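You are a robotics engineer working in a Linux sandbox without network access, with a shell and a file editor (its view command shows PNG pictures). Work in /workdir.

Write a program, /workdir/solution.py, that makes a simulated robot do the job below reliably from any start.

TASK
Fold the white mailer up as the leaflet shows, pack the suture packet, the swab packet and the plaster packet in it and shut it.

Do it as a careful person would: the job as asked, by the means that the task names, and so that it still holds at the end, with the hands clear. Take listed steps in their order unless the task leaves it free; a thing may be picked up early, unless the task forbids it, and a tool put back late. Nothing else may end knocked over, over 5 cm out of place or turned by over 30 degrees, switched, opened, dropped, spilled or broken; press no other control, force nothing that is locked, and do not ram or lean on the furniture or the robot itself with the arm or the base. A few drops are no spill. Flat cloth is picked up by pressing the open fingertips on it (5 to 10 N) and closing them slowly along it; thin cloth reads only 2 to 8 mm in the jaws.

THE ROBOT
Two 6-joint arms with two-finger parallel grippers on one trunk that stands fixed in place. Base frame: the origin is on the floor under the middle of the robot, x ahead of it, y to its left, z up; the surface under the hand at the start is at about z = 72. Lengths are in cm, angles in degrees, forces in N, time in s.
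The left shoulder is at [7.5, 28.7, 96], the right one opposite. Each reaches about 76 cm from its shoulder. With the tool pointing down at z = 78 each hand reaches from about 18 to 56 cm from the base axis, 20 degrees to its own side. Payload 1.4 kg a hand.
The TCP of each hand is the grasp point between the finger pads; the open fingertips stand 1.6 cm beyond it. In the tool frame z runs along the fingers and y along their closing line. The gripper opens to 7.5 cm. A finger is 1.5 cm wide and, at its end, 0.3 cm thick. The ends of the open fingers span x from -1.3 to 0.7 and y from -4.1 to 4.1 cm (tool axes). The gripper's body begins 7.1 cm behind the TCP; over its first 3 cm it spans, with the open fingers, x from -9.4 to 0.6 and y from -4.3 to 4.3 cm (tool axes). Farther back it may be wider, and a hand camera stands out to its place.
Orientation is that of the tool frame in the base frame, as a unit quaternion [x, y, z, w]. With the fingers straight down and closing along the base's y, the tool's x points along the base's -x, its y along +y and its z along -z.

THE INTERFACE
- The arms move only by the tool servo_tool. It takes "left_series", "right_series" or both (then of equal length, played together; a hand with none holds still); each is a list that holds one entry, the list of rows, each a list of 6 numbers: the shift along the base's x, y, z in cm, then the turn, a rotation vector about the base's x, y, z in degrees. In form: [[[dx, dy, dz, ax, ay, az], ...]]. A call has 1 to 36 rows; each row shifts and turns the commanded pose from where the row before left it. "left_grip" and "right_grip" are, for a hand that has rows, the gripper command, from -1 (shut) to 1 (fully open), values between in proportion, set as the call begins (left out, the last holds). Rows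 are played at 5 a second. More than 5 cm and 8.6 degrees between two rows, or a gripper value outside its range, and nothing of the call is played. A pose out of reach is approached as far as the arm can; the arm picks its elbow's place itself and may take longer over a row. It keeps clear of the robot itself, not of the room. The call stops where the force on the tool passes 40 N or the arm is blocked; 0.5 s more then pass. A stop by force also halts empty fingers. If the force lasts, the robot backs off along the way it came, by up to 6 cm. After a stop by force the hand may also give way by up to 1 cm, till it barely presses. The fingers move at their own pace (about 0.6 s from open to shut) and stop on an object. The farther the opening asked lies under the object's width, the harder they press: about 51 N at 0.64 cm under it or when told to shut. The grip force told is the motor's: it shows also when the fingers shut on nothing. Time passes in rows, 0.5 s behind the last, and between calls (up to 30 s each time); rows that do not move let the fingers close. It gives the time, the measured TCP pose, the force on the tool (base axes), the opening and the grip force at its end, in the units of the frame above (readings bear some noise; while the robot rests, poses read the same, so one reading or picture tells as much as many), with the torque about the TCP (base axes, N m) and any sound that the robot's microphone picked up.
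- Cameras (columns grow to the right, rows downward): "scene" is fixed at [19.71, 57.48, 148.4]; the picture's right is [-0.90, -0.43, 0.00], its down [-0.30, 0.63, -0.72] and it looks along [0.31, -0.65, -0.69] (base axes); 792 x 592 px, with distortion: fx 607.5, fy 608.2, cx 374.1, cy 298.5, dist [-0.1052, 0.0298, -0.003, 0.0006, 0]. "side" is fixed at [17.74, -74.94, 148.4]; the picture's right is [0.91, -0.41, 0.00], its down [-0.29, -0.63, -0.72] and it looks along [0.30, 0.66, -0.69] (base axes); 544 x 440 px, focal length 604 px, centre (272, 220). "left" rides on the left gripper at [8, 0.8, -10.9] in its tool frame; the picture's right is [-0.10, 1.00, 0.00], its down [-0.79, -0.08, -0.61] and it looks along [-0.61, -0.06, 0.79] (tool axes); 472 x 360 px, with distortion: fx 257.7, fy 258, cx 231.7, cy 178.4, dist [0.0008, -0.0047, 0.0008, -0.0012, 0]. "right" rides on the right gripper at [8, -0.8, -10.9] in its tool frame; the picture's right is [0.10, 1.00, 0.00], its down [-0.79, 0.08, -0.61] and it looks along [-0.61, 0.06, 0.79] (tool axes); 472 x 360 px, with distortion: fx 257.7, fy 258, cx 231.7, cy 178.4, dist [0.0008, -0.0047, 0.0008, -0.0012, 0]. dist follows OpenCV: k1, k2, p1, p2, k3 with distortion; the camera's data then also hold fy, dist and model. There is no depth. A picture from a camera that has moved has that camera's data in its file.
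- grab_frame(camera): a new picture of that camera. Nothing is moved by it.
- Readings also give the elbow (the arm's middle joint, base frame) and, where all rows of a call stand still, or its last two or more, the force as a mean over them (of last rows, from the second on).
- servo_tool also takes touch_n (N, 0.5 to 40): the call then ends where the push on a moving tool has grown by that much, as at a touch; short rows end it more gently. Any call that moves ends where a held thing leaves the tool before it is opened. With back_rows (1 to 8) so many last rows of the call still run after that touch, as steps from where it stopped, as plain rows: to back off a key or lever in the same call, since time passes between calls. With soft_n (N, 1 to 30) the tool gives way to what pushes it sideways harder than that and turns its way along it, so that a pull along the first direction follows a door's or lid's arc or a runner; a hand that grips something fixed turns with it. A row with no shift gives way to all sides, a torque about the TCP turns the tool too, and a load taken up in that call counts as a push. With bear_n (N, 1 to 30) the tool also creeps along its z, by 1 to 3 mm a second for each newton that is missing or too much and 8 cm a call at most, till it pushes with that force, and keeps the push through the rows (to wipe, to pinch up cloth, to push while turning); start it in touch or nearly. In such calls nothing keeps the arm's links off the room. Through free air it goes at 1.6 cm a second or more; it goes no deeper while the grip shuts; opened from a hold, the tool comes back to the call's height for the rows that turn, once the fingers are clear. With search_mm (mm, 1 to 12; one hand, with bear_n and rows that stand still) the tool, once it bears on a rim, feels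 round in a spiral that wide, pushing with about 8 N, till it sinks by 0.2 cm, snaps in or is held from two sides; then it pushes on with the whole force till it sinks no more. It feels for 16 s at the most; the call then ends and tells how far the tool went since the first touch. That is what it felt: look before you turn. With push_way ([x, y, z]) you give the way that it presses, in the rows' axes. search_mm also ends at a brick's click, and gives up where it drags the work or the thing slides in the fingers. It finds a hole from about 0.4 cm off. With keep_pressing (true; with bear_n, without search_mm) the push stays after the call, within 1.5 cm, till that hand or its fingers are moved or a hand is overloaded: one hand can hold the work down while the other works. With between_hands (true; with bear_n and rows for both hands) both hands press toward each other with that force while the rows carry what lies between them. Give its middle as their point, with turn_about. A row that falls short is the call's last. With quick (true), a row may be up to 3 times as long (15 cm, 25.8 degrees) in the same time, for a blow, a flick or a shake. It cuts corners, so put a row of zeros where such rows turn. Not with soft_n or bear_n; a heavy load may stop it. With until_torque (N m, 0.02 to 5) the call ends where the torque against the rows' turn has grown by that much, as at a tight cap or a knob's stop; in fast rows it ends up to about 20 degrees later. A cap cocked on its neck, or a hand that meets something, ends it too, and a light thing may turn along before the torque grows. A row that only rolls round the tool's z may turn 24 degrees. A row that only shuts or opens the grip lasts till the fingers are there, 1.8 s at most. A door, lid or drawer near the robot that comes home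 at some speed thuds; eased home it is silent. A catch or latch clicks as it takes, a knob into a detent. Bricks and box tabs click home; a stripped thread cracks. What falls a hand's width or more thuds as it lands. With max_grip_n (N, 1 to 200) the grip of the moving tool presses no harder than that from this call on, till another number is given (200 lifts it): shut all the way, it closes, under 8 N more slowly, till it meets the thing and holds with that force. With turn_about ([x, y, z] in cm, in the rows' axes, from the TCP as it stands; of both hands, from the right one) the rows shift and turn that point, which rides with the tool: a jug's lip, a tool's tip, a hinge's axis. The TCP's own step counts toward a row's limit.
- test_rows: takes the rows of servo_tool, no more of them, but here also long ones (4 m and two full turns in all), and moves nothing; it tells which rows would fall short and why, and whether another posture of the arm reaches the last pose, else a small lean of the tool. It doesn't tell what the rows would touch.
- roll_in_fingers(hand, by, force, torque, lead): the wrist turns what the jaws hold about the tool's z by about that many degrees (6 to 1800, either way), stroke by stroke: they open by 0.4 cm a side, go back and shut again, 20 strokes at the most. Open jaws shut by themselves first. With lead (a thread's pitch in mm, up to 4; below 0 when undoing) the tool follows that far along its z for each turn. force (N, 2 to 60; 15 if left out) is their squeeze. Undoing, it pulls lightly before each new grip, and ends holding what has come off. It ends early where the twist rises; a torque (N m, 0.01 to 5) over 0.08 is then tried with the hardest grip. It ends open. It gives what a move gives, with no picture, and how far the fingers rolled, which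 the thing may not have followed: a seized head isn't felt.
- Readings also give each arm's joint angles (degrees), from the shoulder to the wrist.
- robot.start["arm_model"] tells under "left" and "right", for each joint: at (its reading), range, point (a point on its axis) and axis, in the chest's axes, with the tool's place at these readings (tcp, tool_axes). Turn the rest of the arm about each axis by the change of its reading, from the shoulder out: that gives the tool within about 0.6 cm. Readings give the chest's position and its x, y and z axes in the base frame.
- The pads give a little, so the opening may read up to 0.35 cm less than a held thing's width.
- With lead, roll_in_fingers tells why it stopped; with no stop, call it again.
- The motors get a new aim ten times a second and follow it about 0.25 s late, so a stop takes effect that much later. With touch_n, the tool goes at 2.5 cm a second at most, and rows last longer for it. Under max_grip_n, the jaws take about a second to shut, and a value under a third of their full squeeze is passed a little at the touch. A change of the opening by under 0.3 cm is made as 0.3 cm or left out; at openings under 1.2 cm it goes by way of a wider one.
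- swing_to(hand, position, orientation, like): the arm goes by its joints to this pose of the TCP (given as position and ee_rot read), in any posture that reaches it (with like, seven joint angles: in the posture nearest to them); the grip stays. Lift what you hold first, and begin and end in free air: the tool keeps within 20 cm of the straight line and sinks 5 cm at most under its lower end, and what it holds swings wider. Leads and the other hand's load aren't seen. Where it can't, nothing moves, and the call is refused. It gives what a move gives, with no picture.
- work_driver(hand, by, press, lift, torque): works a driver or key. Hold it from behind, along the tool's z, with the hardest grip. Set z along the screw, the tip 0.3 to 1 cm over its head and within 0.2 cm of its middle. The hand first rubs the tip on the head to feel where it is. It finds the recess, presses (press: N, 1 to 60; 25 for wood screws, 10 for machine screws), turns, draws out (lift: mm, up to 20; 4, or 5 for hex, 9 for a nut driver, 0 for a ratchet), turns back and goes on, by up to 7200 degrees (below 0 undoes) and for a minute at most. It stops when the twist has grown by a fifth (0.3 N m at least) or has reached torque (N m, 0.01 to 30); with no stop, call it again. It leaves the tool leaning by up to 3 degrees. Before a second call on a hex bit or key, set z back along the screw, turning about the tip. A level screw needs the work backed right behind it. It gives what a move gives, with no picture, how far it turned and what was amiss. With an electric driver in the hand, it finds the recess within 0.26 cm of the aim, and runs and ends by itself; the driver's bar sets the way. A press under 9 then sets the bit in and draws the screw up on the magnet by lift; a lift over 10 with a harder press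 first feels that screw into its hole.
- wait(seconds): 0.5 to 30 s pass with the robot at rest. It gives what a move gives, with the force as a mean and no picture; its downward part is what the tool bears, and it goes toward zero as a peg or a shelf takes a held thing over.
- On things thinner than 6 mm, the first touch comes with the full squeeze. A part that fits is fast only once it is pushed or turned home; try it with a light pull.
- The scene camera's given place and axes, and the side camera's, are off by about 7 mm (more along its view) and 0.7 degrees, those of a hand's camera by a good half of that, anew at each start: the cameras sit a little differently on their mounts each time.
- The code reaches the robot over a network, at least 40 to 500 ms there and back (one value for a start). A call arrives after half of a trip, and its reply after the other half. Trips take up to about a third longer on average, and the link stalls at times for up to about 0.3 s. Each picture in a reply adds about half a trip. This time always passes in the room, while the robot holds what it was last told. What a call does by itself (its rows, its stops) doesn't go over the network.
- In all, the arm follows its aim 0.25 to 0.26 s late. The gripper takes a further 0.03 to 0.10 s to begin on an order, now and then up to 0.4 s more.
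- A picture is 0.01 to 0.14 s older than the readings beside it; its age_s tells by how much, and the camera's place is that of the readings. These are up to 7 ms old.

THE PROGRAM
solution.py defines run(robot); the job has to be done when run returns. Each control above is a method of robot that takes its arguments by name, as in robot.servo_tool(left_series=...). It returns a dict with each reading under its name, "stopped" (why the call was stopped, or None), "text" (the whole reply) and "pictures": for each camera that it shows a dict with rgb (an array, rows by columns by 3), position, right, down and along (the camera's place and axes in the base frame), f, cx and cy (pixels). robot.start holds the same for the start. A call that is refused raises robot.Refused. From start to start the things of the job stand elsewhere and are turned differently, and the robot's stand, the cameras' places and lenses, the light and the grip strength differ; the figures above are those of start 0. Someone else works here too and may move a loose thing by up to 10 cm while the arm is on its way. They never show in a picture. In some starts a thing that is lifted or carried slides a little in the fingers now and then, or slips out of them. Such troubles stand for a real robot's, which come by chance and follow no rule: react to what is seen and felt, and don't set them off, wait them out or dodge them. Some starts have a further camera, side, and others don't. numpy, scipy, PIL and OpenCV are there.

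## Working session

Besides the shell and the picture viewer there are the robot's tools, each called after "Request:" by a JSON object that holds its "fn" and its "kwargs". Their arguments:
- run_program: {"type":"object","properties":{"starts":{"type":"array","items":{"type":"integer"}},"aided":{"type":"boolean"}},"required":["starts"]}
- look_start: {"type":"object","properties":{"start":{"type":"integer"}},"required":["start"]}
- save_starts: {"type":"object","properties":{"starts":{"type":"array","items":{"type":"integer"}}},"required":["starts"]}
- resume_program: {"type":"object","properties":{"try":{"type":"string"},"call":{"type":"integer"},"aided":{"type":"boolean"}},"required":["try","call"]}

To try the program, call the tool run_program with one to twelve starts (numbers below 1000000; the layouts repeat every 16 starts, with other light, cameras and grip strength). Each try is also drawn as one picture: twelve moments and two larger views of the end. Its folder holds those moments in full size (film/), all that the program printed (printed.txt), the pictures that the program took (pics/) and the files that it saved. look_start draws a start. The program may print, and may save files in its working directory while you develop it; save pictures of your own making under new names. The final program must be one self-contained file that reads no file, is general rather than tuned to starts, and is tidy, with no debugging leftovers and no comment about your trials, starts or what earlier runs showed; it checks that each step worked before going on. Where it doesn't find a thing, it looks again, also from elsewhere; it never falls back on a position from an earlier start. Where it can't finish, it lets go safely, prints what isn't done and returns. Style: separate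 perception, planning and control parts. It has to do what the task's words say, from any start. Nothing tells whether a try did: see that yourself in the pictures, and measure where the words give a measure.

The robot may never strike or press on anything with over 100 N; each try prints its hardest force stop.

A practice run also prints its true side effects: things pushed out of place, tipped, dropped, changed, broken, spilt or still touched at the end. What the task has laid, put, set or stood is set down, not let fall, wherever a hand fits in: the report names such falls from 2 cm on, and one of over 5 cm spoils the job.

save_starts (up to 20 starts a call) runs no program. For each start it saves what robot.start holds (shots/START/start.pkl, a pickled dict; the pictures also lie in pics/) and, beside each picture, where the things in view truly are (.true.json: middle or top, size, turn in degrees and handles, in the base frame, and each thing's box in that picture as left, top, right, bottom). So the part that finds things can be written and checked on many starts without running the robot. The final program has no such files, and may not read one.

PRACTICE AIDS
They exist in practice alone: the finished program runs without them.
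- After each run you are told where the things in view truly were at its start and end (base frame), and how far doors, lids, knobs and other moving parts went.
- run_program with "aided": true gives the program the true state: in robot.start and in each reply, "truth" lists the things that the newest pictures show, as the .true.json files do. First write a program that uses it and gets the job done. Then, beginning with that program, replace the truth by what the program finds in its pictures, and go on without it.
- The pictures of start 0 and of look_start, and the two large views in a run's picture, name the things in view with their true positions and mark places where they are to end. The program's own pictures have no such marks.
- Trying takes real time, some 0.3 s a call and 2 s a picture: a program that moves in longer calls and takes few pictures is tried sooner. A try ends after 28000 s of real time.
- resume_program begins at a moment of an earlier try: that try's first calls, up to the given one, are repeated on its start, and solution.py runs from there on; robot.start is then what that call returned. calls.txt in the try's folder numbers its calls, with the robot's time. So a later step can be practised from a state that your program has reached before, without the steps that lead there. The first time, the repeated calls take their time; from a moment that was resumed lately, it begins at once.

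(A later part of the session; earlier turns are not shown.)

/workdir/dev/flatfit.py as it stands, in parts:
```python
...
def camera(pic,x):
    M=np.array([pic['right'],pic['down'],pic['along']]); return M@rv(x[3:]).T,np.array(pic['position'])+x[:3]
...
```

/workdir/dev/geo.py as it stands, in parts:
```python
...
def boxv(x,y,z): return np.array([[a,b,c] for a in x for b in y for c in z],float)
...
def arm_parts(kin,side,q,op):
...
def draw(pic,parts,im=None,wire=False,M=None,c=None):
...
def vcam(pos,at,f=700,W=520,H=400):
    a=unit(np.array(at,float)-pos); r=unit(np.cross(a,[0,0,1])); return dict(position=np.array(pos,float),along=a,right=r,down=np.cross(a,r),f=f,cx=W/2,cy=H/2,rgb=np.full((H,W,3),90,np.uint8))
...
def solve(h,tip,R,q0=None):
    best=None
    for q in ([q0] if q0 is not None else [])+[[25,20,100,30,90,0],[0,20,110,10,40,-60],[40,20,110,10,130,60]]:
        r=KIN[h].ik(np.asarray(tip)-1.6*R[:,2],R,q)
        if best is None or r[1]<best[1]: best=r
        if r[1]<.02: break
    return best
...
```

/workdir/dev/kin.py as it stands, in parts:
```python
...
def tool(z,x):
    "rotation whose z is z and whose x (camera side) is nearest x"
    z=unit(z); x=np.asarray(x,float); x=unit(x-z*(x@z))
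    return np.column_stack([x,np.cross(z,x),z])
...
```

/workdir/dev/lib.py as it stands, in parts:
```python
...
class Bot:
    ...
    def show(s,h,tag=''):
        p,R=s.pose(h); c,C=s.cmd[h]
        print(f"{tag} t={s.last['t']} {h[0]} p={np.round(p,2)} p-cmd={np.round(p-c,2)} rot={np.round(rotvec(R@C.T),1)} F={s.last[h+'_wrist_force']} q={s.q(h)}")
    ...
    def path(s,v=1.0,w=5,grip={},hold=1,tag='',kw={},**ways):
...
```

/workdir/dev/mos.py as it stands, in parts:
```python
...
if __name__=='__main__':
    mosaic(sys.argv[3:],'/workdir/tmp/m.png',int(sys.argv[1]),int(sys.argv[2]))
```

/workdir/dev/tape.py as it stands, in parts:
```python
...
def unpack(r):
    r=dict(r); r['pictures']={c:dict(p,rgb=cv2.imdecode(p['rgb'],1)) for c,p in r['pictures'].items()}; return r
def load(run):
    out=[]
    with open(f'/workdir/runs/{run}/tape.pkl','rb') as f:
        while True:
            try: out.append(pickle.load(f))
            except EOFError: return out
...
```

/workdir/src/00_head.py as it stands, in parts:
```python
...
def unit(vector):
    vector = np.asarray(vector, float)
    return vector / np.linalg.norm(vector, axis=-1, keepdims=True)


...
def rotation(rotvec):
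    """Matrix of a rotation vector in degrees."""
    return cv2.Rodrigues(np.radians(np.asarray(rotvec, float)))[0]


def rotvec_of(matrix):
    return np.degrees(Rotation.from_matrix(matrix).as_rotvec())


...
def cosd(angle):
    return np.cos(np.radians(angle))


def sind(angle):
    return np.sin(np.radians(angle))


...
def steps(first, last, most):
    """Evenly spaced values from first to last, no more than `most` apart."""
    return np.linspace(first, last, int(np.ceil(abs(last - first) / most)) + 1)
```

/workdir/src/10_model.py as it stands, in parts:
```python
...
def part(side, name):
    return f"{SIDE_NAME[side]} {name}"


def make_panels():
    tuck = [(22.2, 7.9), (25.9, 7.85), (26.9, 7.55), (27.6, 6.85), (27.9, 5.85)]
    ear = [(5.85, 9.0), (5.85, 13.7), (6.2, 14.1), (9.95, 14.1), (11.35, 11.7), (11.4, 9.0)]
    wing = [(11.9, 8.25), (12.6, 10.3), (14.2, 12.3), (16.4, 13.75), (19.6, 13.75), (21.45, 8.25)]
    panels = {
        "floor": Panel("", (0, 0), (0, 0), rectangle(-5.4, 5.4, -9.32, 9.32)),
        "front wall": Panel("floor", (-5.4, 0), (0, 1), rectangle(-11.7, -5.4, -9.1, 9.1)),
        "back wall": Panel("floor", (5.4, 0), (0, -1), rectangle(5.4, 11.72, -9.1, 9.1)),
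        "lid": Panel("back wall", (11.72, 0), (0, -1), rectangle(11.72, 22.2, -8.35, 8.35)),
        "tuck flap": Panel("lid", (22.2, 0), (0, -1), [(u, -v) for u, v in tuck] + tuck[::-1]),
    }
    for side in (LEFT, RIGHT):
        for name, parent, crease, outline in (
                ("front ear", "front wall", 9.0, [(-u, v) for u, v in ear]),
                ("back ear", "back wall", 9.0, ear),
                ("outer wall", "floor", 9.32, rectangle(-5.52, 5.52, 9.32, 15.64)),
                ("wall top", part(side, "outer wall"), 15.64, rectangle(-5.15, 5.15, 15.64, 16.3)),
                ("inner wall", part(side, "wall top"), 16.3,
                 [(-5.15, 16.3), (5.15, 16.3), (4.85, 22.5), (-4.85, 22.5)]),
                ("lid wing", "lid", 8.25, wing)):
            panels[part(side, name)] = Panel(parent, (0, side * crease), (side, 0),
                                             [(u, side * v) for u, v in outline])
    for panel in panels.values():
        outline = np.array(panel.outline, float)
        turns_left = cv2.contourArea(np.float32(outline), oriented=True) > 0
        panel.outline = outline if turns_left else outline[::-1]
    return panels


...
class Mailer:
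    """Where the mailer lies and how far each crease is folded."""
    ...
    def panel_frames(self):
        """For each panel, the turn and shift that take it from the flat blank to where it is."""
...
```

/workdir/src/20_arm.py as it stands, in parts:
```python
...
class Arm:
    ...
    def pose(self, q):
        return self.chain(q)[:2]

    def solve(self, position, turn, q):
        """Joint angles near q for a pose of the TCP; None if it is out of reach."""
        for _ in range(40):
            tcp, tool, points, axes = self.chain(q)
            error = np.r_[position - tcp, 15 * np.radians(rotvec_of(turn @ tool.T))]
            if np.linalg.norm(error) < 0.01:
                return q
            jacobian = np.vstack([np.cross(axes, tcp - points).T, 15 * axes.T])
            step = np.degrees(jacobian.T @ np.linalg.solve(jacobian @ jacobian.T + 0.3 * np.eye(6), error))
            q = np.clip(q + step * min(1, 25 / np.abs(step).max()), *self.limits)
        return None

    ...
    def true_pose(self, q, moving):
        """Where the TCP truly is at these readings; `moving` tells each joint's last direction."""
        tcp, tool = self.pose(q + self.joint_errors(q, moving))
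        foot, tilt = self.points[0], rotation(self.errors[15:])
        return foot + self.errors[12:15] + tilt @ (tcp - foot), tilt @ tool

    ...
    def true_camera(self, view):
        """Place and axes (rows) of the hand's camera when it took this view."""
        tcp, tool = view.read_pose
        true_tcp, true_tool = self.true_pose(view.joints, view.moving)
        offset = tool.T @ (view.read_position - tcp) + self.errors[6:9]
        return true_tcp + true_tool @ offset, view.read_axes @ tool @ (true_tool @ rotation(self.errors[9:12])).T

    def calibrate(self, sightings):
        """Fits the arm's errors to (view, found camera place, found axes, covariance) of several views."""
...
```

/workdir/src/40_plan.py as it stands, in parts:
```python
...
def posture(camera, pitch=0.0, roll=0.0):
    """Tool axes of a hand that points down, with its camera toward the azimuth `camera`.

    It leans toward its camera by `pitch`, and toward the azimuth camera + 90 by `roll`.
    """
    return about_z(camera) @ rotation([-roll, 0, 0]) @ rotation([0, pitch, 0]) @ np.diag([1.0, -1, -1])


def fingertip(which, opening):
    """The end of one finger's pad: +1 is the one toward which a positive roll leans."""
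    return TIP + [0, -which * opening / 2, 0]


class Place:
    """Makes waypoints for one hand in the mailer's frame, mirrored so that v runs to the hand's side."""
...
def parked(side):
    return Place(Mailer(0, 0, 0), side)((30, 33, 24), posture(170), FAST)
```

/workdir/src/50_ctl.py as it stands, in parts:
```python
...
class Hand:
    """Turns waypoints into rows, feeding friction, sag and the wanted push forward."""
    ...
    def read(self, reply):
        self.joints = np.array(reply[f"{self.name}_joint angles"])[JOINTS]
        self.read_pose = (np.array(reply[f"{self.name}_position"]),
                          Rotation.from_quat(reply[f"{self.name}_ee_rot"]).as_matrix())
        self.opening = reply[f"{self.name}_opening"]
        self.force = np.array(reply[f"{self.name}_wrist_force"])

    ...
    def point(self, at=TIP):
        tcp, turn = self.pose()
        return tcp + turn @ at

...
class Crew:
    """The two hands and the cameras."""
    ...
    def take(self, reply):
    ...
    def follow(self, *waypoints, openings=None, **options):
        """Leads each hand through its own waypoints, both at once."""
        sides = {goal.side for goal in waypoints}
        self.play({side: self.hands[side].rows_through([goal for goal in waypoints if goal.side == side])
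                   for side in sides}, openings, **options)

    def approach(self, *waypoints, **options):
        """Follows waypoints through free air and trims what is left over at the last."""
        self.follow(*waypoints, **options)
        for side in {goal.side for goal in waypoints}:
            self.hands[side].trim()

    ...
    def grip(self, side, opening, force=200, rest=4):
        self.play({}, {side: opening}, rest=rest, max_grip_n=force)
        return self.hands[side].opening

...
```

```bash
cd /workdir && cat dev/kin.py dev/gen_cal.py dev/cal_extract.py; python3 - <<'E'
import sys; sys.path.insert(0,'dev')
import tape
T=tape.load('019_start3')
print(len(T), [t[0] for t in T[:12]])
s=T[0][2]; print(s.keys()); print({k:v for k,v in s['pictures']['left'].items() if k!='rgb'}); print({k:v for k,v in s['pictures']['side'].items() if k!='rgb'})
print({k:v for k,v in T[2][2].items() if k not in('truth','pictures')})
E
```

```text
import numpy as np
from scipy.spatial.transform import Rotation as Rot
def unit(v):
    v=np.asarray(v,float); return v/np.linalg.norm(v)
def rv(v): return Rot.from_rotvec(np.radians(v)).as_matrix()
def rotvec(R): return np.degrees(Rot.from_matrix(R).as_rotvec())
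def Rz(a): return rv([0,0,a])
def rod(a,t):
    K=np.array([[0,-a[2],a[1]],[a[2],0,-a[0]],[-a[1],a[0],0]])
    return np.eye(3)+np.sin(t)*K+(1-np.cos(t))*K@K
J=[0,1,3,4,5,6]
class Kin:
    def __init__(s,start,side):
        m=start['arm_model'][side]; c=np.array([0,0,96.])
        s.at=np.array(m['at'])[J]; s.rng=np.array(m['range'])[J]
        s.pt=np.array(m['point'])[J]+c; s.ax=np.array([unit(m['axis'][j]) for j in J])
        s.tcp=np.array(m['tcp'])+c; s.R0=Rot.from_matrix(np.array(m['tool_axes']).T).as_matrix()
    def chain(s,q):
        R=np.eye(3); t=np.zeros(3); P=[];A=[]
        for i in range(6):
            P.append(R@s.pt[i]+t); A.append(R@s.ax[i])
            Ri=rod(s.ax[i],np.radians(q[i]-s.at[i]))
            t=t+R@(s.pt[i]-Ri@s.pt[i]); R=R@Ri
        return R@s.tcp+t,R@s.R0,np.array(P),np.array(A)
    def fk(s,q): return s.chain(q)[:2]
    def jac(s,q):
        p,R,P,A=s.chain(q)
        return np.vstack([np.cross(A,p-P).T,A.T])
    def ik(s,p,R,q0=None,it=40):
        q=np.array(s.at if q0 is None else q0,float)
        for k in range(it):
            pc,Rc,P,A=s.chain(q)
            e=np.r_[p-pc,15*Rot.from_matrix(R@Rc.T).as_rotvec()]
            if np.linalg.norm(e)<1e-3: break
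            Jm=np.vstack([np.cross(A,pc-P).T,15*A.T])
            d=np.degrees(Jm.T@np.linalg.solve(Jm@Jm.T+0.5*np.eye(6),e))
            d*=min(1,25/np.abs(d).max())
            q=np.clip(q+d,s.rng[:,0],s.rng[:,1])
        pc,Rc=s.fk(q)
        return q,np.linalg.norm(p-pc)+15*np.linalg.norm(Rot.from_matrix(R@Rc.T).as_rotvec())
def tool(z,x):
    "rotation whose z is z and whose x (camera side) is nearest x"
    z=unit(z); x=np.asarray(x,float); x=unit(x-z*(x@z))
    return np.column_stack([x,np.cross(z,x),z])
def lean(tilt,az,roll=0):
    "fingers leaning by tilt toward azimuth az; roll 0: camera behind/below (toward -az)"
    R=np.array([[-1,0,0],[0,1,0],[0,0,-1.]])
    return Rz(az)@rv([0,-tilt,0])@R@Rz(-roll)
def project(pic,P,R=None,c=None):
    P=np.atleast_2d(P)
    M=np.array([pic['right'],pic['down'],pic['along']]) if R is None else R
    X=(P-(np.array(pic['position']) if c is None else c))@M.T
    x=X[:,0]/X[:,2]; y=X[:,1]/X[:,2]
    k1,k2,p1,p2,k3=pic.get('dist',np.zeros(5))
    r2=x*x+y*y; d=1+k1*r2+k2*r2*r2+k3*r2**3
    xd=x*d+2*p1*x*y+p2*(r2+2*x*x); yd=y*d+p1*(r2+2*y*y)+2*p2*x*y
    return np.c_[pic['f']*xd+pic['cx'],pic.get('fy',pic['f'])*yd+pic['cy']]
def ray(pic,px):
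    import cv2
    K=np.array([[pic['f'],0,pic['cx']],[0,pic.get('fy',pic['f']),pic['cy']],[0,0,1]])
    x=cv2.undistortPoints(np.array(px,float).reshape(-1,1,2),K,np.array(pic.get('dist',np.zeros(5)),float)).reshape(-1,2)
    d=np.c_[x,np.ones(len(x))]@np.array([pic['right'],pic['down'],pic['along']])
    return d/np.linalg.norm(d,axis=1)[:,None]
def triang(obs):
    A=np.zeros((3,3));b=np.zeros(3)
    for pic,px in obs:
        d=ray(pic,px)[0];M=np.eye(3)-np.outer(d,d);A+=M;b+=M@pic['position']
    return np.linalg.solve(A,b)
from geo import *
import flatfit
rng=np.random.default_rng(1)
st=pickle.load(open('/workdir/shots/10/start.pkl','rb'))
def campic(h,p,R):
    pic=dict(st['pictures'][h]); p0=np.array(st[h+'_position']); R0=Rot.from_quat(st[h+'_ee_rot']).as_matrix(); D=R@R0.T
    pic.update(position=p+D@(np.array(pic['position'])-p0),**{k:D@np.array(pic[k]) for k in('right','down','along')}); return pic
PARK={h:solve(h,(27,g*36,98),lean(0,0,0))[0] for h,g in(('left',1),('right',-1))}
P,N,I=flatfit.samples()
def ok(h,q):
    A=arm_parts(KIN[h],h,q,7.5); o='left' if h=='right' else 'right'
    allv=np.vstack([v for k,v in A.items()])
    if allv[:,2].min()<76.5 or allv[:,0].max()>60: return False
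    if nearest({k:v for k,v in A.items() if k!='upper'},{'b':BEAM},3)[0]<3: return False
    return nearest(A,arm_parts(KIN[o],o,PARK[o],7.5),5)[0]>=5
if __name__=='__main__':
  out={'park':PARK}
  for h,g in(('left',1),('right',-1)):
    L=[PARK[h]]
    while len(L)<31:
        tip=np.array([rng.uniform(29,52),g*rng.uniform(-10,22),rng.uniform(78,88)]); R=lean(rng.uniform(0,55),-g*rng.uniform(-20,130),rng.uniform(-100,100))
        q,e=solve(h,tip,R)
        if e>.02 or (np.minimum(q-KIN[h].rng[:,0],KIN[h].rng[:,1]-q)<4).any(): continue
        pic=campic(h,*KIN[h].fk(q)); W=P+[38,0,72.3]; px=project(pic,W); vis=((W-pic['position'])@pic['along']>3)&(px[:,0]>10)&(px[:,0]<460)&(px[:,1]>10)&(px[:,1]<260)
        if vis.sum()<130 or not all(ok(h,L[-1]+t*(q-L[-1])) for t in np.linspace(.15,1,7)): continue
        if len(L)==30 and not all(ok(h,q+t*(L[0]-q)) for t in np.linspace(.15,1,7)): continue
        L.append(q)
    out[h]=L[1:]; print(np.round(np.array(L)).min(0),np.round(np.array(L)).max(0))
  pickle.dump(out,open('/workdir/tmp/calposes.pkl','wb')); print(PARK,KIN['left'].rng,KIN['right'].rng)
from kin import *
import tape,flatfit,pickle,sys
out=[]
for run in sys.argv[1:]:
    T=tape.load(run); st=tape.unpack(T[0][2]); m=[t for t in st['truth'] if t['name']=='white mailer'][0]; c=np.array(m['centre']); yaw=m['yaw']+90
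    hist=[]
    for name,a,r in T:
        if 'left_position' in r: last=r; hist.append(r)
        if name=='grab_frame' and a['camera'] in('left','right'):
            h=a['camera']; pic=tape.unpack(r)['pictures'][h]; best=None
            for x0 in (np.zeros(6),[0,0,-1,0,3,0],[0,0,-1,2,2,0],[0,0,-1,-2,2,0]):
                try: x,o=flatfit.fit(pic,c,yaw,np.array(x0,float))
                except Exception as e: continue
                sc=(np.abs(o['r'])<.6).sum()
                if best is None or sc>best[0]: best=(sc,x,o)
                if sc>.85*len(o['r']) and sc>90: break
            if best is None: continue
            sc,x,o=best; good=np.abs(o['r'])<1.0
            out.append(dict(run=run,h=h,c=c,yaw=yaw,pic={k:v for k,v in pic.items() if k!='rgb'},x=x,n=len(o['r']),sc=sc,P=o['P'][good],tgt=o['tgt'][good],nn=o['n'][good],q=np.array(last[h+'_joint angles'])[J],qprev=np.array(hist[-2][h+'_joint angles'])[J],p=np.array(last[h+'_position']),R=Rot.from_quat(last[h+'_ee_rot']).as_matrix(),chest=(last.get('chest position'),last.get('chest axes')),F=last[h+'_wrist_force']))
    print(run,[(d['sc'],d['n']) for d in out if d['run']==run and d['sc']<.75*d['n']])
pickle.dump(out,open('/workdir/tmp/caldata.pkl','wb'))
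128 ['start', 'servo_tool', 'grab_frame', 'servo_tool', 'grab_frame', 'servo_tool', 'grab_frame', 'servo_tool', 'grab_frame', 'servo_tool', 'grab_frame', 'servo_tool']
dict_keys(['stopped', 'text', 't', 'left_position', 'left_ee_rot', 'left_wrist_force', 'left_ft_torque', 'left_opening', 'left_grasp_force', 'left_joint angles', 'left_elbow', 'right_position', 'right_ee_rot', 'right_wrist_force', 'right_ft_torque', 'right_opening', 'right_grasp_force', 'right_joint angles', 'right_elbow', 'chest position', 'chest axes', 'truth', 'pictures', 'arm_model'])
{'position': array([ 20.34,  57.2 , 106.62]), 'right': array([0.0856, 0.9962, 0.0145]), 'down': array([ 0.7883, -0.0765,  0.6105]), 'along': array([ 0.6094, -0.0407, -0.7918]), 'f': 257.7, 'cx': 231.7, 'cy': 178.4, 'fy': 258.0, 'dist': array([ 0.0008, -0.0047,  0.0008, -0.0012,  0.    ]), 'model': 'radial', 'age_s': 0.031}
{'position': array([ 56.81, -52.98, 166.56]), 'right': array([0.957 , 0.2902, 0.    ]), 'down': array([ 0.2446, -0.8067, -0.538 ]), 'along': array([-0.1561,  0.5149, -0.8429]), 'f': 387.6, 'cx': 272.0, 'cy': 220.0, 'age_s': 0.048}
{'stopped': None, 'text': 'taken', 'taken': ''}
```

```bash
cd /workdir && cat > src/30_see.py <<'E'
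# ======================================================================================
# Perception: cameras, and the mailer's edges in their pictures
# ======================================================================================

class View:
    """A picture and its camera. A hand's view also keeps the arm's readings."""

    def __init__(self, picture):
        self.rgb = np.asarray(picture["rgb"])
        self.lens = np.array([[picture["f"], 0, picture["cx"]],
                              [0, picture.get("fy", picture["f"]), picture["cy"]], [0, 0, 1]])
        self.distortion = np.array(picture.get("dist", np.zeros(5)), float)
        self.position = self.read_position = np.array(picture["position"], float)
        self.axes = self.read_axes = unit([picture["right"], picture["down"], picture["along"]])
        self.read_pose = self.joints = self.moving = None
        self.grey = cv2.GaussianBlur(self.rgb.astype(np.float32).mean(2), (0, 0), 0.6)
        self.blocked = cv2.dilate(np.uint8(cv2.GaussianBlur(self.grey, (0, 0), 2.5) < 70), np.ones((7, 7)))

    def project(self, points):
        local = (points - self.position) @ self.axes.T
        x, y = np.moveaxis(local[..., :2] / np.maximum(local[..., 2:], 0.5), -1, 0)
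        k1, k2, p1, p2, _ = self.distortion
        r2 = np.minimum(x * x + y * y, 2)
        scale = 1 + k1 * r2 + k2 * r2 * r2
        bent = np.stack([x * scale + 2 * p1 * x * y + p2 * (r2 + 2 * x * x),
                         y * scale + 2 * p2 * x * y + p1 * (r2 + 2 * y * y)], -1)
        return bent * np.diag(self.lens)[:2] + self.lens[:2, 2]

    def rays(self, pixels):
        flat = cv2.undistortPoints(np.array(pixels, float).reshape(-1, 1, 2), self.lens, self.distortion)[:, 0]
        return np.c_[flat, np.ones(len(flat))] @ self.axes

    def onto_level(self, pixels, z):
        rays = self.rays(pixels)
        return self.position + rays * (z - self.position[2]) / rays[:, 2:]

    def shows(self, pixels, margin=3):
        return ((pixels >= margin) & (pixels < np.array(self.grey.shape[::-1]) - 1 - margin)).all(-1)

    def move(self, change):
        self.position, self.axes = self.position + change[:3], self.axes @ rotation(change[3:]).T


def sampled(image, pixels, order=1):
    return map_coordinates(image, [pixels[..., 1], pixels[..., 0]], order=order, mode="nearest")


def edge_samples():
    """Points along all outlines of the flat blank: their panel, place and outward direction."""
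    names, points, outward = [], [], []
    for name, panel in PANELS.items():
        for a, b in zip(panel.outline, np.roll(panel.outline, -1, 0)):
            length = np.linalg.norm(b - a)
            for share in (steps(0.3, length - 0.3, 0.45) / length if length > 0.9 else []):
                u, v = a + share * (b - a)
                on_notch, on_tab = u < -11.6 and abs(v) < 1.3, abs(v) > 22.4 and 1.7 < abs(u) < 4
                if not on_notch and not on_tab:
                    names.append(name)
                    points.append((u, v, CARD / 2))
                    outward.append(((b - a)[1] / length, (a - b)[0] / length, 0))
    return np.array([list(PANELS).index(name) for name in names]), np.array(points), np.array(outward)


EDGE_PANEL, EDGE_POINT, EDGE_OUTWARD = edge_samples()


def carried_by(crease, name):
    return name == crease or name != "floor" and carried_by(crease, PANELS[name].parent)


CARRIED = np.array([[carried_by(crease, name) for crease in CREASES] for name in PANELS])


def first_hits(frames, eye, targets):
    """For rays from the eye through the targets: the first panel met (-1: none), and at what share of the way."""
    nearest, met = np.full(len(targets), np.inf), np.full(len(targets), -1)
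    for index, (name, (turn, shift)) in enumerate(frames.items()):
        start, rays = (eye - shift) @ turn, (targets - eye) @ turn
        share = ((CARD if start[2] > CARD / 2 else 0) - start[2]) / np.where(rays[:, 2] == 0, 1e-9, rays[:, 2])
        spots, outline = start[:2] + share[:, None] * rays[:, :2], PANELS[name].outline
        inward = unit(np.roll(outline, -1, 0) - outline) @ [[0, 1], [-1, 0]]
        hit = (share > 0) & (share < nearest) & (spots @ inward.T > (outline * inward).sum(1) - 0.02).all(1)
        nearest[hit], met[hit] = share[hit], index
    return met, nearest


class Outline:
    """The edges of the mailer that a view should show."""

    def __init__(self, view, mailer):
        frames = mailer.panel_frames()
        turns, shifts = (np.array(items) for items in zip(*frames.values()))
        turn, normal = turns[EDGE_PANEL], turns[EDGE_PANEL, :, 2]
        points = np.einsum("nij,nj->ni", turn, EDGE_POINT) + shifts[EDGE_PANEL]
        outward = np.einsum("nij,nj->ni", turn, EDGE_OUTWARD)
        facing = (unit(view.position - points) * normal).sum(1)
        points = points + np.sign(facing)[:, None] * normal * CARD / 2
        pixels = view.project(points)
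        own, _ = first_hits(frames, view.position, points - 0.1 * outward)
        clear = (own == EDGE_PANEL) & (np.abs(facing) > 0.15) & view.shows(pixels)
        clear &= (points - view.position) @ view.axes[2] > 2
        self.on_table = np.ones(len(points), bool)
        for beyond in (0.25, 0.6):
            behind, _ = first_hits(frames, view.position, points + beyond * outward)
            clear &= (behind < 0) | (np.abs((turns[behind, :, 2] * normal).sum(1)) < cosd(30))
            self.on_table &= behind < 0
        along = view.project(points + 0.05 * np.cross(normal, outward)) - pixels
        across = along[clear] @ [[0, 1], [-1, 0]]
        across *= ((view.project(points + 0.05 * outward) - pixels)[clear] * across).sum(1, keepdims=True)
        self.view, self.panel, self.on_table = view, EDGE_PANEL[clear], self.on_table[clear]
        self.points, self.pixels, self.across = points[clear], pixels[clear], unit(across + 1e-12)

    def contrast(self, offsets):
        """How much each point's surroundings look like its edge, at these offsets across it."""
        spots = self.pixels[:, None] + offsets[None, :, None] * self.across[:, None]
        inner, outer = (sampled(self.view.grey, spots + way * self.across[:, None]) for way in (-0.75, 0.75))
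        drop = np.where(self.on_table[:, None], inner - outer, np.abs(inner - outer))
        return drop * (sampled(self.view.blocked, spots, 0) == 0) * (np.maximum(inner, outer) > 100)

    def match(self, span):
        """The offset of the likeliest edge within the span (px) from each point, and whether there is one."""
        offsets = np.arange(-span, span + 0.01, 0.25)
        contrast = self.contrast(offsets)
        best = (contrast * np.exp(-0.5 * (offsets / span) ** 2)).argmax(1)
        return offsets[best], contrast[np.arange(len(best)), best] > np.where(self.on_table, 12, 7)

    def gradients(self, mailer):
        """How the points move across their edges (px) with the mailer's place, its folds and the camera."""
        by_point = np.stack([((self.view.project(self.points + 0.01 * axis) - self.pixels) * self.across).sum(1)
                             for axis in np.eye(3)], 1) / 0.01

        def by_turn(pivot):
            return np.radians(np.cross(self.points - pivot, by_point))

        frames, by_folds = mailer.panel_frames(), []
        for name in CREASES:
            (turn, shift), panel = frames[name], PANELS[name]
            by_folds.append(by_turn(turn @ [*panel.crease, CARD / 2] + shift) @ turn @ [*panel.axis, 0])
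        return (np.c_[by_point[:, :2], by_turn(mailer.origin)[:, 2], np.transpose(by_folds) * CARRIED[self.panel]],
                -np.c_[by_point, by_turn(self.view.position)])


@dataclass
class Fit:
    mailer: Mailer
    support: np.ndarray     # for each panel, how many points of its edges were found
    expected: np.ndarray    # ... and how many should have been in sight
    covariance: np.ndarray  # of the place, the folds and each view's camera

    @property
    def share(self):
        return self.support.sum() / max(self.expected.sum(), 1)


def fit_edges(views, mailer, spans, place=(0, 0), folds=0, camera=(0, 0)):
    """Moves the mailer and the views' cameras, within these spreads, till the edges match the pictures."""
    spread = np.r_[place[0], place[0], place[1], np.broadcast_to(folds, len(CREASES)),
                   np.tile(np.repeat(camera, 3), len(views))] + 1e-4
    own, change = 3 + len(CREASES), np.zeros(len(spread))
    for span in spans:
        rows, misses, support, expected = [], [], np.zeros(len(PANELS)), np.zeros(len(PANELS))
        for index, view in enumerate(views):
            outline = Outline(view, mailer)
            offsets, found = outline.match(span)
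            row = np.zeros((len(offsets), len(spread)))
            row[:, :own], row[:, own + 6 * index:own + 6 * index + 6] = outline.gradients(mailer)
            rows.append(row[found])
            misses.append(offsets[found])
            np.add.at(support, outline.panel, found & (np.abs(offsets) < 1.3))
            np.add.at(expected, outline.panel, sampled(view.blocked, outline.pixels, 0) == 0)
        rows, misses, step = np.vstack(rows), np.concatenate(misses), np.zeros(len(spread))
        for scale in np.array([1, 0.5, 0.3, 0.2, 0.2]) * span:
            weights = 1 / (1 + ((misses - rows @ step) / scale) ** 2) / max(1, scale) ** 2
            covariance = np.linalg.inv(rows.T * weights @ rows + np.diag(spread ** -2))
            step = covariance @ (rows.T @ (weights * misses) - change / spread ** 2)
        change += step
        mailer = Mailer(mailer.x + step[0], mailer.y + step[1], mailer.yaw + step[2],
                        {name: mailer.folds[name] + more for name, more in zip(CREASES, step[3:])})
        for view, move in zip(views, step[own:].reshape(-1, 6)):
            view.move(move)
    return Fit(mailer, support, expected, covariance)


def aim_roughly(view, mailer, reach=8):
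    """Turns a view's camera, by up to `reach` about each axis, to where the mailer's outline fits best."""
    outline = Outline(view, mailer)
    pixels, across = outline.pixels[outline.on_table], outline.across[outline.on_table]
    smooth = cv2.GaussianBlur(view.grey, (0, 0), 3)
    slope = np.dstack(np.gradient(smooth)[::-1]) * (cv2.dilate(view.blocked, np.ones((9, 9))) == 0)[..., None]
    slope /= np.linalg.norm(slope, axis=2, keepdims=True) + 1.5
    rays = (outline.points[outline.on_table] - view.position) @ view.axes.T
    turns = np.array(np.meshgrid(steps(-reach, reach, 0.8), steps(-reach, reach, 0.8), steps(-reach, reach, 2)))
    turns = turns.reshape(3, -1).T
    turned = np.einsum("ni,kij->knj", rays, Rotation.from_rotvec(turns, degrees=True).as_matrix())
    spots = np.rint(turned[..., :2] / turned[..., 2:] * view.lens[0, 0] + view.lens[:2, 2]).astype(int)
    inside = view.shows(spots)
    spots[~inside] = 0
    score = (-(slope[spots[..., 1], spots[..., 0]] * across).sum(2) * inside).sum(1)
    view.move(np.r_[0, 0, 0, turns[score.argmax()] @ view.axes])


def calibrate_arm(arm, views, blank):
    """Fits an arm's errors to its camera's views of the flat blank; tells how many views agree."""
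    for rough in (True, False):
        sightings = []
        for view in views:
            view.position, view.axes = arm.true_camera(view)
            if rough:
                aim_roughly(view, blank)
            fit = fit_edges([view], blank, (16, 12, 8, 5, 3, 3) if rough else (8, 5, 3, 3), camera=(1.5, 4))
            if fit.share > 0.6 and fit.support.sum() > 50:
                sightings.append((view, view.position, view.axes, fit.covariance[-6:, -6:]))
        misfits = arm.calibrate(sightings)
    return np.count_nonzero(misfits < 3)


E
cat > dev/load.py <<'E'
"""exec the src parts into one namespace for offline tests"""
import glob,sys
sys.path.insert(0,'/workdir/dev')
for _f in sorted(glob.glob('/workdir/src/[0-9]*.py')): exec(compile(open(_f).read(),_f,'exec'),globals())
np.set_printoptions(precision=2,suppress=True,linewidth=200)
def overlay(view,mailer,span=3,k=2):
    im=cv2.resize(view.rgb[:,:,::-1],None,fx=k,fy=k,interpolation=cv2.INTER_CUBIC); o=Outline(view,mailer); off,f=o.match(span)
    for p,a,b in zip(o.pixels,off,f): cv2.circle(im,tuple(np.int32(((p+.5)*k-.5)*16)),20,(0,200,0) if b and abs(a)<1.3 else (0,0,255),-1,16,4)
    return im
E
cat > tmp/t1.py <<'E'
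import sys; sys.path.insert(0,'/workdir/dev')
from load import *
import tape,time
for run in ['019_start3','019_start9','019_start10','019_start26']:
    T=tape.load(run); st=tape.unpack(T[0][2]); m=[t for t in st['truth'] if t['name']=='white mailer'][0]; blank=Mailer(*m['centre'][:2],m['yaw']+90)
    for side in (1,-1):
        h=SIDE_NAME[side]; hand=Hand(st,side); views=[]
        for name,a,r in T:
            if 'left_position' in r:
                q0=hand.joints; hand.read(r); 
                if np.abs(hand.joints-q0).max()>.5: mv=np.clip((hand.joints-q0),-1,1)
            if name=='grab_frame' and a['camera']==h:
                v=View(tape.unpack(r)['pictures'][h]); v.read_pose,v.joints,v.moving=hand.read_pose,hand.joints,mv; views.append(v)
        t=time.time(); n=calibrate_arm(hand.arm,views[:8],blank); t=time.time()-t
        E=[];S=[]
        for v in views[8:]:
            v.position,v.axes=hand.arm.true_camera(v); p0,a0=v.position,v.axes; tcp,tool=hand.arm.true_pose(v.joints,v.moving); tip=tcp+tool@TIP
            f=fit_edges([v],blank,(8,5,3,3),camera=(1.5,4)); S.append(f.share)
            E.append(np.r_[v.position+v.axes.T@a0@(tip-p0)-tip,rotvec_of(v.axes.T@a0)])
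        print(run,h,n,round(t,1),'rms',np.sqrt((np.array(E)**2).mean(0)),'share',np.percentile(S,[0,50]),hand.arm.errors)
E
python3 tmp/t1.py
```

```text
019_start3 left 8 6.9 rms [0.1  0.2  0.1  0.41 0.24 0.21] share [0.9 1. ] [-0.04  0.39  0.   -0.32 -1.15 -3.84 -0.27  0.35 -0.19  0.16 -0.06 -0.04  0.03 -0.04  0.08  0.15 -0.49  0.04]
019_start3 right 8 8.4 rms [0.11 0.12 0.12 0.2  0.18 0.18] share [0.8  0.99] [-0.31  0.56 -0.16 -3.07 -0.6   2.08 -0.12  0.33 -0.23 -0.23  0.34 -0.05 -1.64 -0.28  0.16  0.34 -0.59 -0.31]
019_start9 left 8 6.9 rms [0.14 0.27 0.12 0.41 0.22 0.23] share [0.97 1.  ] [-0.14  0.05  0.91  1.1  -1.68  0.13 -0.5  -0.01  0.23 -0.04 -0.01 -0.04  1.13  0.17  0.04  0.31 -0.26  0.14]
019_start9 right 8 8.4 rms [0.1  0.06 0.12 0.24 0.14 0.17] share [0.69 0.99] [ 0.12 -0.04  0.12 -0.06  0.67 -2.69  0.   -0.05 -0.28  0.4   0.05 -0.03 -0.07 -0.05 -0.41  0.26 -0.79  0.12]
019_start10 left 8 6.8 rms [0.08 0.1  0.06 0.18 0.16 0.16] share [0.61 0.96] [-0.3  -0.52  0.41  3.49 -0.31  0.83  0.05  0.26  0.02  0.29 -0.38 -0.05  1.26 -0.18 -0.55 -0.25 -0.29  0.3 ]
019_start10 right 8 6.1 rms [0.07 0.19 0.07 0.29 0.14 0.22] share [0.9 1. ] [ 0.37  1.1  -0.6   0.24  1.48  0.89  0.41  0.13 -0.39 -0.14 -0.38 -0.03 -0.   -0.27 -0.18  0.02 -1.14  0.37]
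019_start26 left 8 5.9 rms [0.1  0.09 0.1  0.13 0.17 0.15] share [0.79 0.97] [-0.29 -0.52  0.36  3.5  -0.06  0.72  0.21 -0.3  -0.16 -0.18  0.3   0.09  0.95 -0.05 -0.43 -0.22 -0.16  0.29]
019_start26 right 8 4.8 rms [0.11 0.17 0.07 0.25 0.15 0.21] share [0.83 0.98] [ 0.35  0.95 -0.39  0.13  1.45  1.24  0.18 -0.05 -0.06 -0.08  0.41  0.03 -0.03 -0.22 -0.26  0.04 -1.1   0.35]
```

```bash
cd /workdir && python3 -c "
import mujoco; print(mujoco.__version__)
import pickle,numpy as np
s=pickle.load(open('shots/3/start.pkl','rb')); print(s['arm_model']['left'])
for t in s['truth']:
    if 'mailer' in t['name']: print({k:v for k,v in t.items() if k!='box'})
"; cat runs/020_start7/calls.txt | head -5 | cut -c1-200
```

```text
3.10.0
{'at': [-44.58, 22.86, 0.0, 82.63, 73.9, 90.64, -43.9], 'range': [[-148.0, 173.0], [-88.0, 118.0], [0.0, 0.0], [2.0, 175.0], [-88.0, 88.0], [2.0, 178.0], [-118.0, 118.0]], 'point': [[6.0, 30.0, -4.09], [7.43, 31.4, 0.0], [7.43, 31.4, 0.0], [14.73, 38.6, 24.33], [32.69, 56.3, 23.57], [35.56, 59.13, 16.21], [32.74, 56.41, 12.64]], 'axis': [[0.0, 0.0, -1.0], [-0.7019, 0.7123, 0.0], [0.0, 0.0, 0.0], [-0.7019, 0.7123, 0.0], [-0.7019, 0.7123, 0.0], [0.7123, 0.7018, 0.0106], [0.0003, -0.0155, 0.9999]], 'slides': [False, False, False, False, False, False, False], 'tcp': [28.34, 56.56, -0.46], 'tool_axes': [[-0.9999, -0.012, 0.0002], [-0.012, 0.9998, 0.0155], [-0.0003, 0.0155, -0.9999]]}
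1 2.3 s servo_tool
2 4.3 s servo_tool
3 4.8 s grab_frame
4 7.3 s servo_tool
5 7.6 s grab_frameTraceback (most recent call last):
  File "<string>", line 5, in <module>
    for t in s['truth']:
             ~^^^^^^^^^
KeyError: 'truth'
```

```bash
cd /workdir && cat > dev/sim.py <<'E'
"""Own MuJoCo stand-in of robot + mailer, for designing moves. Sim(start, mailer) acts as `robot`."""
import mujoco, pickle, copy
from load import *
import geo
from scipy.spatial.transform import Rotation as Rot
ST=pickle.load(open('/workdir/shots/10/start.pkl','rb'))
def f(v): return ' '.join(f'{x:.5f}' for x in np.ravel(v))
def short(n): return n.replace('white mailer ','').replace('right ','R').replace('left ','L').replace(' wall','').replace('wall ','').replace('front ear','fe').replace('back ear','be').replace('lid wing','wing').replace(' flap','').replace('outer','out').replace('inner','in')
def clen(n): return {'front':18.2,'back':18.2,'lid':16.7,'tuck':15.8,'fe':5.5,'be':5.5,'out':10.8,'top':10.3,'in':10.3,'wing':9.5}[short(n).lstrip('LR')]
PACK={'suture':(9.5,4.8),'swab':(7,5.4),'plaster':(8.5,4.2)}
class Sim:
    class Refused(Exception): pass
    def __init__(s,mailer,q0=None,packets={},mu=1.1,lag=.5):
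        s.arm={h:Arm(ST,g) for h,g in(('left',1),('right',-1))}; A='';B='';ACT='';EQ=''; s.verts={}
        def mesh(name,v,extra):
            nonlocal A
            A+=f'<mesh name="{name}" vertex="{f(v/100)}"/>'; s.verts[name]=v
            return f'<geom name="{name}" type="mesh" mesh="{name}" {extra}/>'
        for h,a in s.arm.items():
            P=geo.arm_parts(geo.KIN[h],h,a.home,0); on={1:['upper'],2:['fore','elbow'],3:['j4','l4','j5'],4:[],5:['plate','motor','crank','bar','cam']}
            ex=f'contype="2" conaffinity="0" priority="1" mass="0.001" condim="3" friction="{mu}"'
            for i in range(6):
                B+=f'<body name="{h}{i}" gravcomp="1"><inertial pos="{f(a.points[i]/100)}" mass=".05" diaginertia=".001 .001 .001"/><joint name="{h}{i}" pos="{f(a.points[i]/100)}" axis="{f(a.axes[i])}" armature="{STIFFNESS[i]*.002}" damping="{STIFFNESS[i]*.08}" frictionloss="{STIFFNESS[i]*np.radians(FRICTION_LAG[i])*lag}" solreffriction=".004 1" solimpfriction=".99 .999 .001"/>'
                for k in on.get(i,[]): B+=mesh(f'{h[0]}.{k}',P[k],ex)
                ACT+=f'<position name="{h}{i}" joint="{h}{i}" kp="{STIFFNESS[i]}"/>'
            for sg,n in((1,'fa'),(-1,'fb')):
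                B+=f'<body name="{h}{n}" gravcomp="1"><inertial pos="{f(a.tcp/100)}" mass=".03" diaginertia="1e-5 1e-5 1e-5"/><joint name="{h}{n}" type="slide" axis="{f(sg*a.tool[:,1])}" range="0 .0375" armature=".3" damping="20"/>'+''.join(mesh(f'{h[0]}.{n}{j}',P[f'{n}{j}'],ex) for j in range(4))+'</body>'
            B+='</body>'*6; ACT+=f'<position name="{h}g" joint="{h}fa" kp="16000" kv="100" forcerange="-100 100"/>'; EQ+=f'<joint joint1="{h}fa" joint2="{h}fb" solref=".004 1" solimp=".99 .999 .001"/>'
        def panel(n):
            p=PANELS[n]; o=p.outline
            x=f'<body name="{short(n)}">'+('<freejoint name="box"/>' if n=='floor' else f'<joint name="{short(n)}" pos="{f([p.crease[0]/100,p.crease[1]/100,.0015])}" axis="{f([*p.axis,0])}" range="-30 154" armature="2e-5" damping="{clen(n)*3e-4}" stiffness=".5"/>')
            ex='contype="1" conaffinity="3" density="150" friction=".45" condim="3"'
            if short(n) in('Lin','Rin'): o=o-[0,.08]*np.sign(o)*(np.abs(o)>20)
            if len(o)==4 and 'inner' not in n:
                lo,hi=o.min(0),o.max(0); s.verts[short(n)]=np.array([[*a,z] for a in o for z in(0,.3)])
                x+=f'<geom name="{short(n)}" type="box" pos="{f([*(lo+hi)/200,.0015])}" size="{f([*(hi-lo)/200,.0015])}" {ex}/>'
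            else: x+=mesh(short(n),np.array([[*a,z] for a in o for z in(0,.3)]),ex)
            return x+''.join(panel(c) for c in CREASES if PANELS[c].parent==n)+'</body>'
        B+=panel('floor')
        for n,(x,y,yaw) in packets.items():
            L,W=PACK[n]; s.verts[n]=geo.boxv([-L/2,L/2],[-W/2,W/2],[-.8,.8]); B+=f'<body name="{n}" pos="{x/100} {y/100} .728" euler="0 0 {yaw}"><freejoint/><geom name="{n}" type="box" size="{L/200} {W/200} .008" mass=".015" contype="1" conaffinity="3" friction=".5"/></body>'
        s.m=m=mujoco.MjModel.from_xml_string(f'<mujoco><option timestep=".002" integrator="implicitfast" cone="elliptic" impratio="5"/><default><geom solref=".004 1" solimp=".97 .999 .0005"/></default><asset>{A}</asset><worldbody><geom name="table" type="plane" pos="0 0 .72" size="2 2 .1" contype="1" conaffinity="3" friction=".45"/>{B}</worldbody><actuator>{ACT}</actuator><equality>{EQ}</equality></mujoco>')
        s.d=d=mujoco.MjData(m); adr=lambda n:m.joint(n).qposadr[0]
        s.ja={h:[adr(f'{h}{i}') for i in range(6)] for h in s.arm}; s.ca=np.array([adr(short(n)) for n in CREASES]); s.cj=np.array([m.joint(short(n)).id for n in CREASES]); s.ba=adr('box')
        s.My=np.array([clen(n)*.007 for n in CREASES]); s.rest=np.array([mailer.folds[n] for n in CREASES],float); s.top=np.where(s.rest>0,np.minimum(s.rest/.55+10,154),10.); s.locked=set()
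        d.qpos[s.ca]=np.radians(s.rest); d.qpos[s.ba:s.ba+7]=[*mailer.origin/100,cosd(mailer.yaw/2),0,0,sind(mailer.yaw/2)]
        s.q={};s.cmd={};s.g={};s.gt={}
        for h,g in(('left',1),('right',-1)):
            w=parked(g); a=s.arm[h]; s.q[h]=a.solve(w.point-w.turn@TIP,w.turn,np.array(ST[h+'_joint angles'])[JOINTS]); s.cmd[h]=a.pose(s.q[h]); s.g[h]=s.gt[h]=7.5
            d.qpos[s.ja[h]]=np.radians(s.q[h]-a.home); d.qpos[adr(h+'fa')]=d.qpos[adr(h+'fb')]=.0375
        s.n=0; s.film=[]; s.touch={}; s.guard=[]; s.tick(); s.start=dict(ST,**s.reply())
    def mailer(s):
        p=s.d.qpos[s.ba:s.ba+7]; R=Rot.from_quat(p[[4,5,6,3]]).as_matrix(); s.tilt=np.degrees(np.arccos(min(1,R[2,2])))
        return Mailer(p[0]*100,p[1]*100,np.degrees(np.arctan2(R[1,0],R[0,0])),dict(zip(CREASES,np.degrees(s.d.qpos[s.ca]))))
    def tick(s):
        m,d=s.m,s.d; th=np.degrees(d.qpos[s.ca]); s.rest+=.55*np.maximum(th-s.top,0); s.top=np.maximum(s.top,th)
        s.rest+=np.maximum(th-s.rest-10,0)*.02*.008*(th>s.top-8)
        k=s.My/np.radians(np.maximum(.45*s.top+5.5,10)); rest=s.rest.copy()
        for side in(1,-1):
            i=[CREASES.index(part(side,n)) for n in('outer wall','wall top','inner wall')]
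            if side not in s.locked and abs(th[i[0]]-90)<7 and abs(th[i].sum()-270)<6: s.locked.add(side); s.sound='click'
            if side in s.locked: k[i]=3; rest[i]=90
        m.jnt_stiffness[s.cj]=k; m.qpos_spring[s.ca]=np.radians(rest)
        for h,a in s.arm.items():
            i=m.actuator(h+'0').id; d.ctrl[i:i+6]=np.radians(s.q[h]-a.home); s.g[h]+=np.clip(s.gt[h]-s.g[h],-.2,.2); d.ctrl[i+6]=s.g[h]/200-(.003 if s.g[h]<.01 else 0)
        mujoco.mj_step(m,d,10)
    def note(s):
        m,d=s.m,s.d; F=np.zeros(6); tot={}
        for i,c in enumerate(d.contact):
            a,b=sorted(m.geom(g).name for g in c.geom); 
            if '.' in b: a,b=b,a
            if '.' in a or s.all and 'table' not in(a,b):
                mujoco.mj_contactForce(m,d,i,F); tot[a+'>'+b]=tot.get(a+'>'+b,0)+np.linalg.norm(F[:3])
        for k,v in tot.items():
            if v>.05: s.touch[k]=max(s.touch.get(k,0),v)
        s.film.append((s.n,d.qpos.copy()))
    all=False; check=True
    def reply(s,**more):
        r=dict(stopped=None,t=s.d.time,pictures={},**more)
        if getattr(s,'sound',None): r['sound']=s.sound; s.sound=None
        for h,a in s.arm.items():
            q=np.degrees(s.d.qpos[s.ja[h]])+a.home; p,R=a.pose(q)
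            r.update({h+'_position':p,h+'_ee_rot':Rot.from_matrix(R).as_quat(),h+'_joint angles':np.insert(q,2,0),h+'_opening':round(s.d.joint(h+'fa').qpos[0]*200,2),h+'_wrist_force':np.zeros(3),h+'_grasp_force':0})
        return r
    def servo_tool(s,max_grip_n=None,**a):
        s.n+=1; s.touch={}; s.guard=[]; H=[h for h in s.arm if h+'_series' in a]; n=len(a[H[0]+'_series'][0]); worst=[(9,),(9,)]; more={}
        for h in H:
            if h+'_grip' in a: s.gt[h]=(a[h+'_grip']+1)*3.75
            if max_grip_n: s.m.actuator(h+'g').forcerange=np.array([-2,2])*min(max_grip_n,51)
        for i in range(n):
            q0=dict(s.q); q1=dict(s.q)
            for h in H:
                r=np.array(a[h+'_series'][0][i]); s.cmd[h]=s.cmd[h][0]+r[:3],rotation(r[3:])@s.cmd[h][1]
                q=s.arm[h].solve(*s.cmd[h],s.q[h])
                if q is None: more['out of reach']=1
                else: q1[h]=q
            for t in np.arange(1,11)/10: s.q={h:q0[h]+t*(q1[h]-q0[h]) for h in q0}; s.tick()
            s.note()
            if s.check and (i%3==0 or i==n-1):
                A={h:geo.arm_parts(geo.KIN[h],h,s.q[h],s.g[h]) for h in s.q}
                worst[0]=min(worst[0],geo.nearest(A['left'],A['right'],3),key=lambda x:x[0])
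                for h in H: worst[1]=min(worst[1],geo.nearest({k:v for k,v in A[h].items() if k!='upper'},{'beam':geo.BEAM},3),key=lambda x:x[0])
        s.guard=[f'GUARD {w[0]:.1f} {w[1]} {w[2]}' for w in worst if w[0]<2.5]
        for _ in range(25): s.tick()
        s.note(); return s.reply(**more)
    def wait(s,seconds):
        s.n+=1; s.touch={}; s.guard=[]
        for _ in range(int(seconds*50)): s.tick()
        s.note(); return s.reply()
    def picture(s,qpos,eye,at=(0,0,6),f=620,W=400,H=310):
        m=s.m; d=mujoco.MjData(m); d.qpos[:]=qpos; mujoco.mj_kinematics(m,d); parts=[]; c=np.r_[qpos[s.ba:s.ba+2]*100,72]
        for n,v in s.verts.items():
            if n[2:] in('upper','elbow','fore'): continue
            b=m.geom(n).bodyid[0]; col=(200,140,110) if n[:2]=='l.' else (110,180,110) if n[:2]=='r.' else (170,220,255) if n[1:] in('fe','be','wing') else (255,230,200) if n[1:] in('in','top') else (60,60,230) if n in PACK else (250,250,250)
            parts.append((v@d.xmat[b].reshape(3,3).T+d.xpos[b]*100,col))
        return geo.draw(geo.vcam(c+eye,c+at,f,W,H),parts)
    def strip(s,first=0,last=10**9,k=8,eye=(-42,8,34),cols=4,**kw):
        fr=[x for x in s.film if first<=x[0]<=last]; ims=[]
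        for i in np.linspace(0,len(fr)-1,k).astype(int):
            im=s.picture(fr[i][1],np.array(eye),**kw); cv2.putText(im,str(fr[i][0]),(4,16),0,.5,(0,0,255),1); ims.append(im)
        cv2.imwrite('/workdir/tmp/m.png',np.vstack([np.hstack(ims[i:i+cols]) for i in range(0,k,cols)]))
def folds(**k): return {n:k.get(short(n),k.get(short(n).lstrip('LR').replace('in','inn') if short(n)[1:]=='in' else short(n).lstrip('LR'),0.)) for n in CREASES}
def make(mailer,verbose=True,noise=0,seed=0,lag=.5,**kw):
    "a Job on a fresh sim, located by the truth"
    import load
    load.SAG[:]=0; load.FLEX[:]=0; load.BACKLASH[:]=0
    sim=Sim(mailer,lag=1,**kw); job=Job(sim); rng=np.random.default_rng(seed); last={}
    def locate(*a,**k):
        m=sim.mailer(); e=rng.normal(size=3)*noise*[.5,.5,2]; job.mailer=Mailer(m.x+e[0],m.y+e[1],m.yaw+e[2],{n:v+rng.normal()*noise*8 for n,v in m.folds.items()})
    for hand in job.crew.hands.values(): hand.arm.errors[12:15]=rng.normal(size=3)*noise; hand.arm.errors[3:6]=rng.normal(size=3)*noise
    job.locate=locate; locate(); take=job.crew.take
    def logged(r):
        m=sim.mailer(); ch={n:v for n,v in m.folds.items() if abs(v-last.get(n,mailer.folds[n]))>2}; last.update(ch)
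        if verbose and (ch or sim.touch or sim.guard): print(f"{sim.n} t{r['t']:.0f} box {m.x:.1f} {m.y:.1f} {m.yaw:.1f}{' TILT%.0f'%sim.tilt if sim.tilt>2 else ''} |",' '.join(f'{short(n)}={v:.0f}' for n,v in ch.items()),'|',' '.join(f'{k}:{v:.1f}' for k,v in sim.touch.items()),*sim.guard,r.get('sound',''))
        take(r)
    job.crew.take=logged
    return sim,job
E
cat > src/60_job.py <<'E'
# ======================================================================================
# The job
# ======================================================================================

DOWN = np.array([0, 0, -1.0])


class Job:
    def __init__(self, robot):
        self.crew = Crew(robot)
        self.mailer = None

    def place(self, side):
        return Place(self.mailer, side)

    def pinch_up(self, side, spot, camera, pitch, way, width):
        """Takes a flat flap between a finger on its root and one behind its edge, and tilts it up."""
        crew, at = self.crew, self.place(side)
        root, level = np.array([*spot, CARD]), posture(camera, pitch, -3.5 * way)
        pad = fingertip(way, OPEN)
        crew.approach(at(root + [0, 0, 6], level, FAST, at=pad), at(root + [0, 0, 1.5], level, at=pad),
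                      openings={side: OPEN})
        crew.follow(at(root, level, SLOW, at=pad), at(root, level, push=12 * DOWN, at=pad))
        opening = crew.grip(side, width - 1.0, force=7)
        pad = fingertip(way, opening)
        root = at.local(crew.hands[side].point(pad))
        crew.follow(at(root, posture(camera, pitch, 48 * way), 0.8, 12 * DOWN, pad))
        crew.grip(side, OPEN, rest=2)
        crew.follow(at(root + [0, 0, 8], posture(camera, pitch, 30 * way), at=pad))


E
cat > tmp/s1.py <<'E'
import sys; sys.path.insert(0,'/workdir/dev')
from sim import *
import time; t=time.time()
sim,job=make(Mailer(37,0,0))
job.pinch_up(1,(0,15.6),180,0,1,6.9)
print(time.time()-t,sim.d.time)
E
python3 tmp/s1.py
```

```text
2 t6 box 37.0 0.0 -0.0 |  | l.fa0>table:15.1 
3 t7 box 36.9 0.3 -0.2 |  | l.fa0>table:7.1 l.fa0>Lin:8.0 l.fb0>Ltop:17.3 
4 t11 box 36.9 0.3 -0.2 | Lin=14 | l.fa0>Lin:7.3 l.fb0>Ltop:14.9 l.fb0>Lin:5.5 
5 t12 box 36.9 0.3 -0.2 |  | l.fb0>Ltop:14.1 l.fb0>Lin:0.6 
6 t14 box 36.9 -0.1 0.4 |  | l.fb0>Ltop:9.0 
3.7934346199035645 14.220000000001418
```

```bash
cd /workdir && cat >> tmp/s1.py <<'E'
for n,q in sim.film:
    if n in(3,4): print(n,np.degrees(q[sim.ca[[CREASES.index('left inner wall'),CREASES.index('left wall top')]]]),round(q[sim.m.joint('leftfa').qposadr[0]]*200,2),end='; ')
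sim.strip(3,4,4,eye=(-25,17,3),at=(0,18,3))
E
python3 tmp/s1.py | tail -1
```

```text
3 [ 0.4  -0.26] 6.41; 3 [ 0.5  -0.37] 6.35; 3 [ 0.61 -0.5 ] 6.29; 3 [ 0.74 -0.63] 6.24; 3 [ 1.04 -0.92] 6.13; 4 [ 1.82 -0.64] 6.09; 4 [ 4.44 -0.01] 6.06; 4 [7.04 0.31] 6.03; 4 [9.58 0.63] 6.0; 4 [12.3   0.71] 5.97; 4 [15.14  0.65] 5.94; 4 [17.86  0.66] 5.92; 4 [20.68  0.59] 5.9; 4 [23.42  0.58] 5.89; 4 [26.13  0.57] 5.87; 4 [28.83  0.56] 5.86; 4 [31.56  0.54] 5.85; 4 [34.37  0.54] 5.85; 4 [13.54 -0.81] 5.8; 4 [13.54 -0.81] 5.8; 4 [13.54 -0.81] 5.79; 4 [13.54 -0.82] 5.79; 4 [13.54 -0.82] 5.79; 4 [13.54 -0.82] 5.79; 
```

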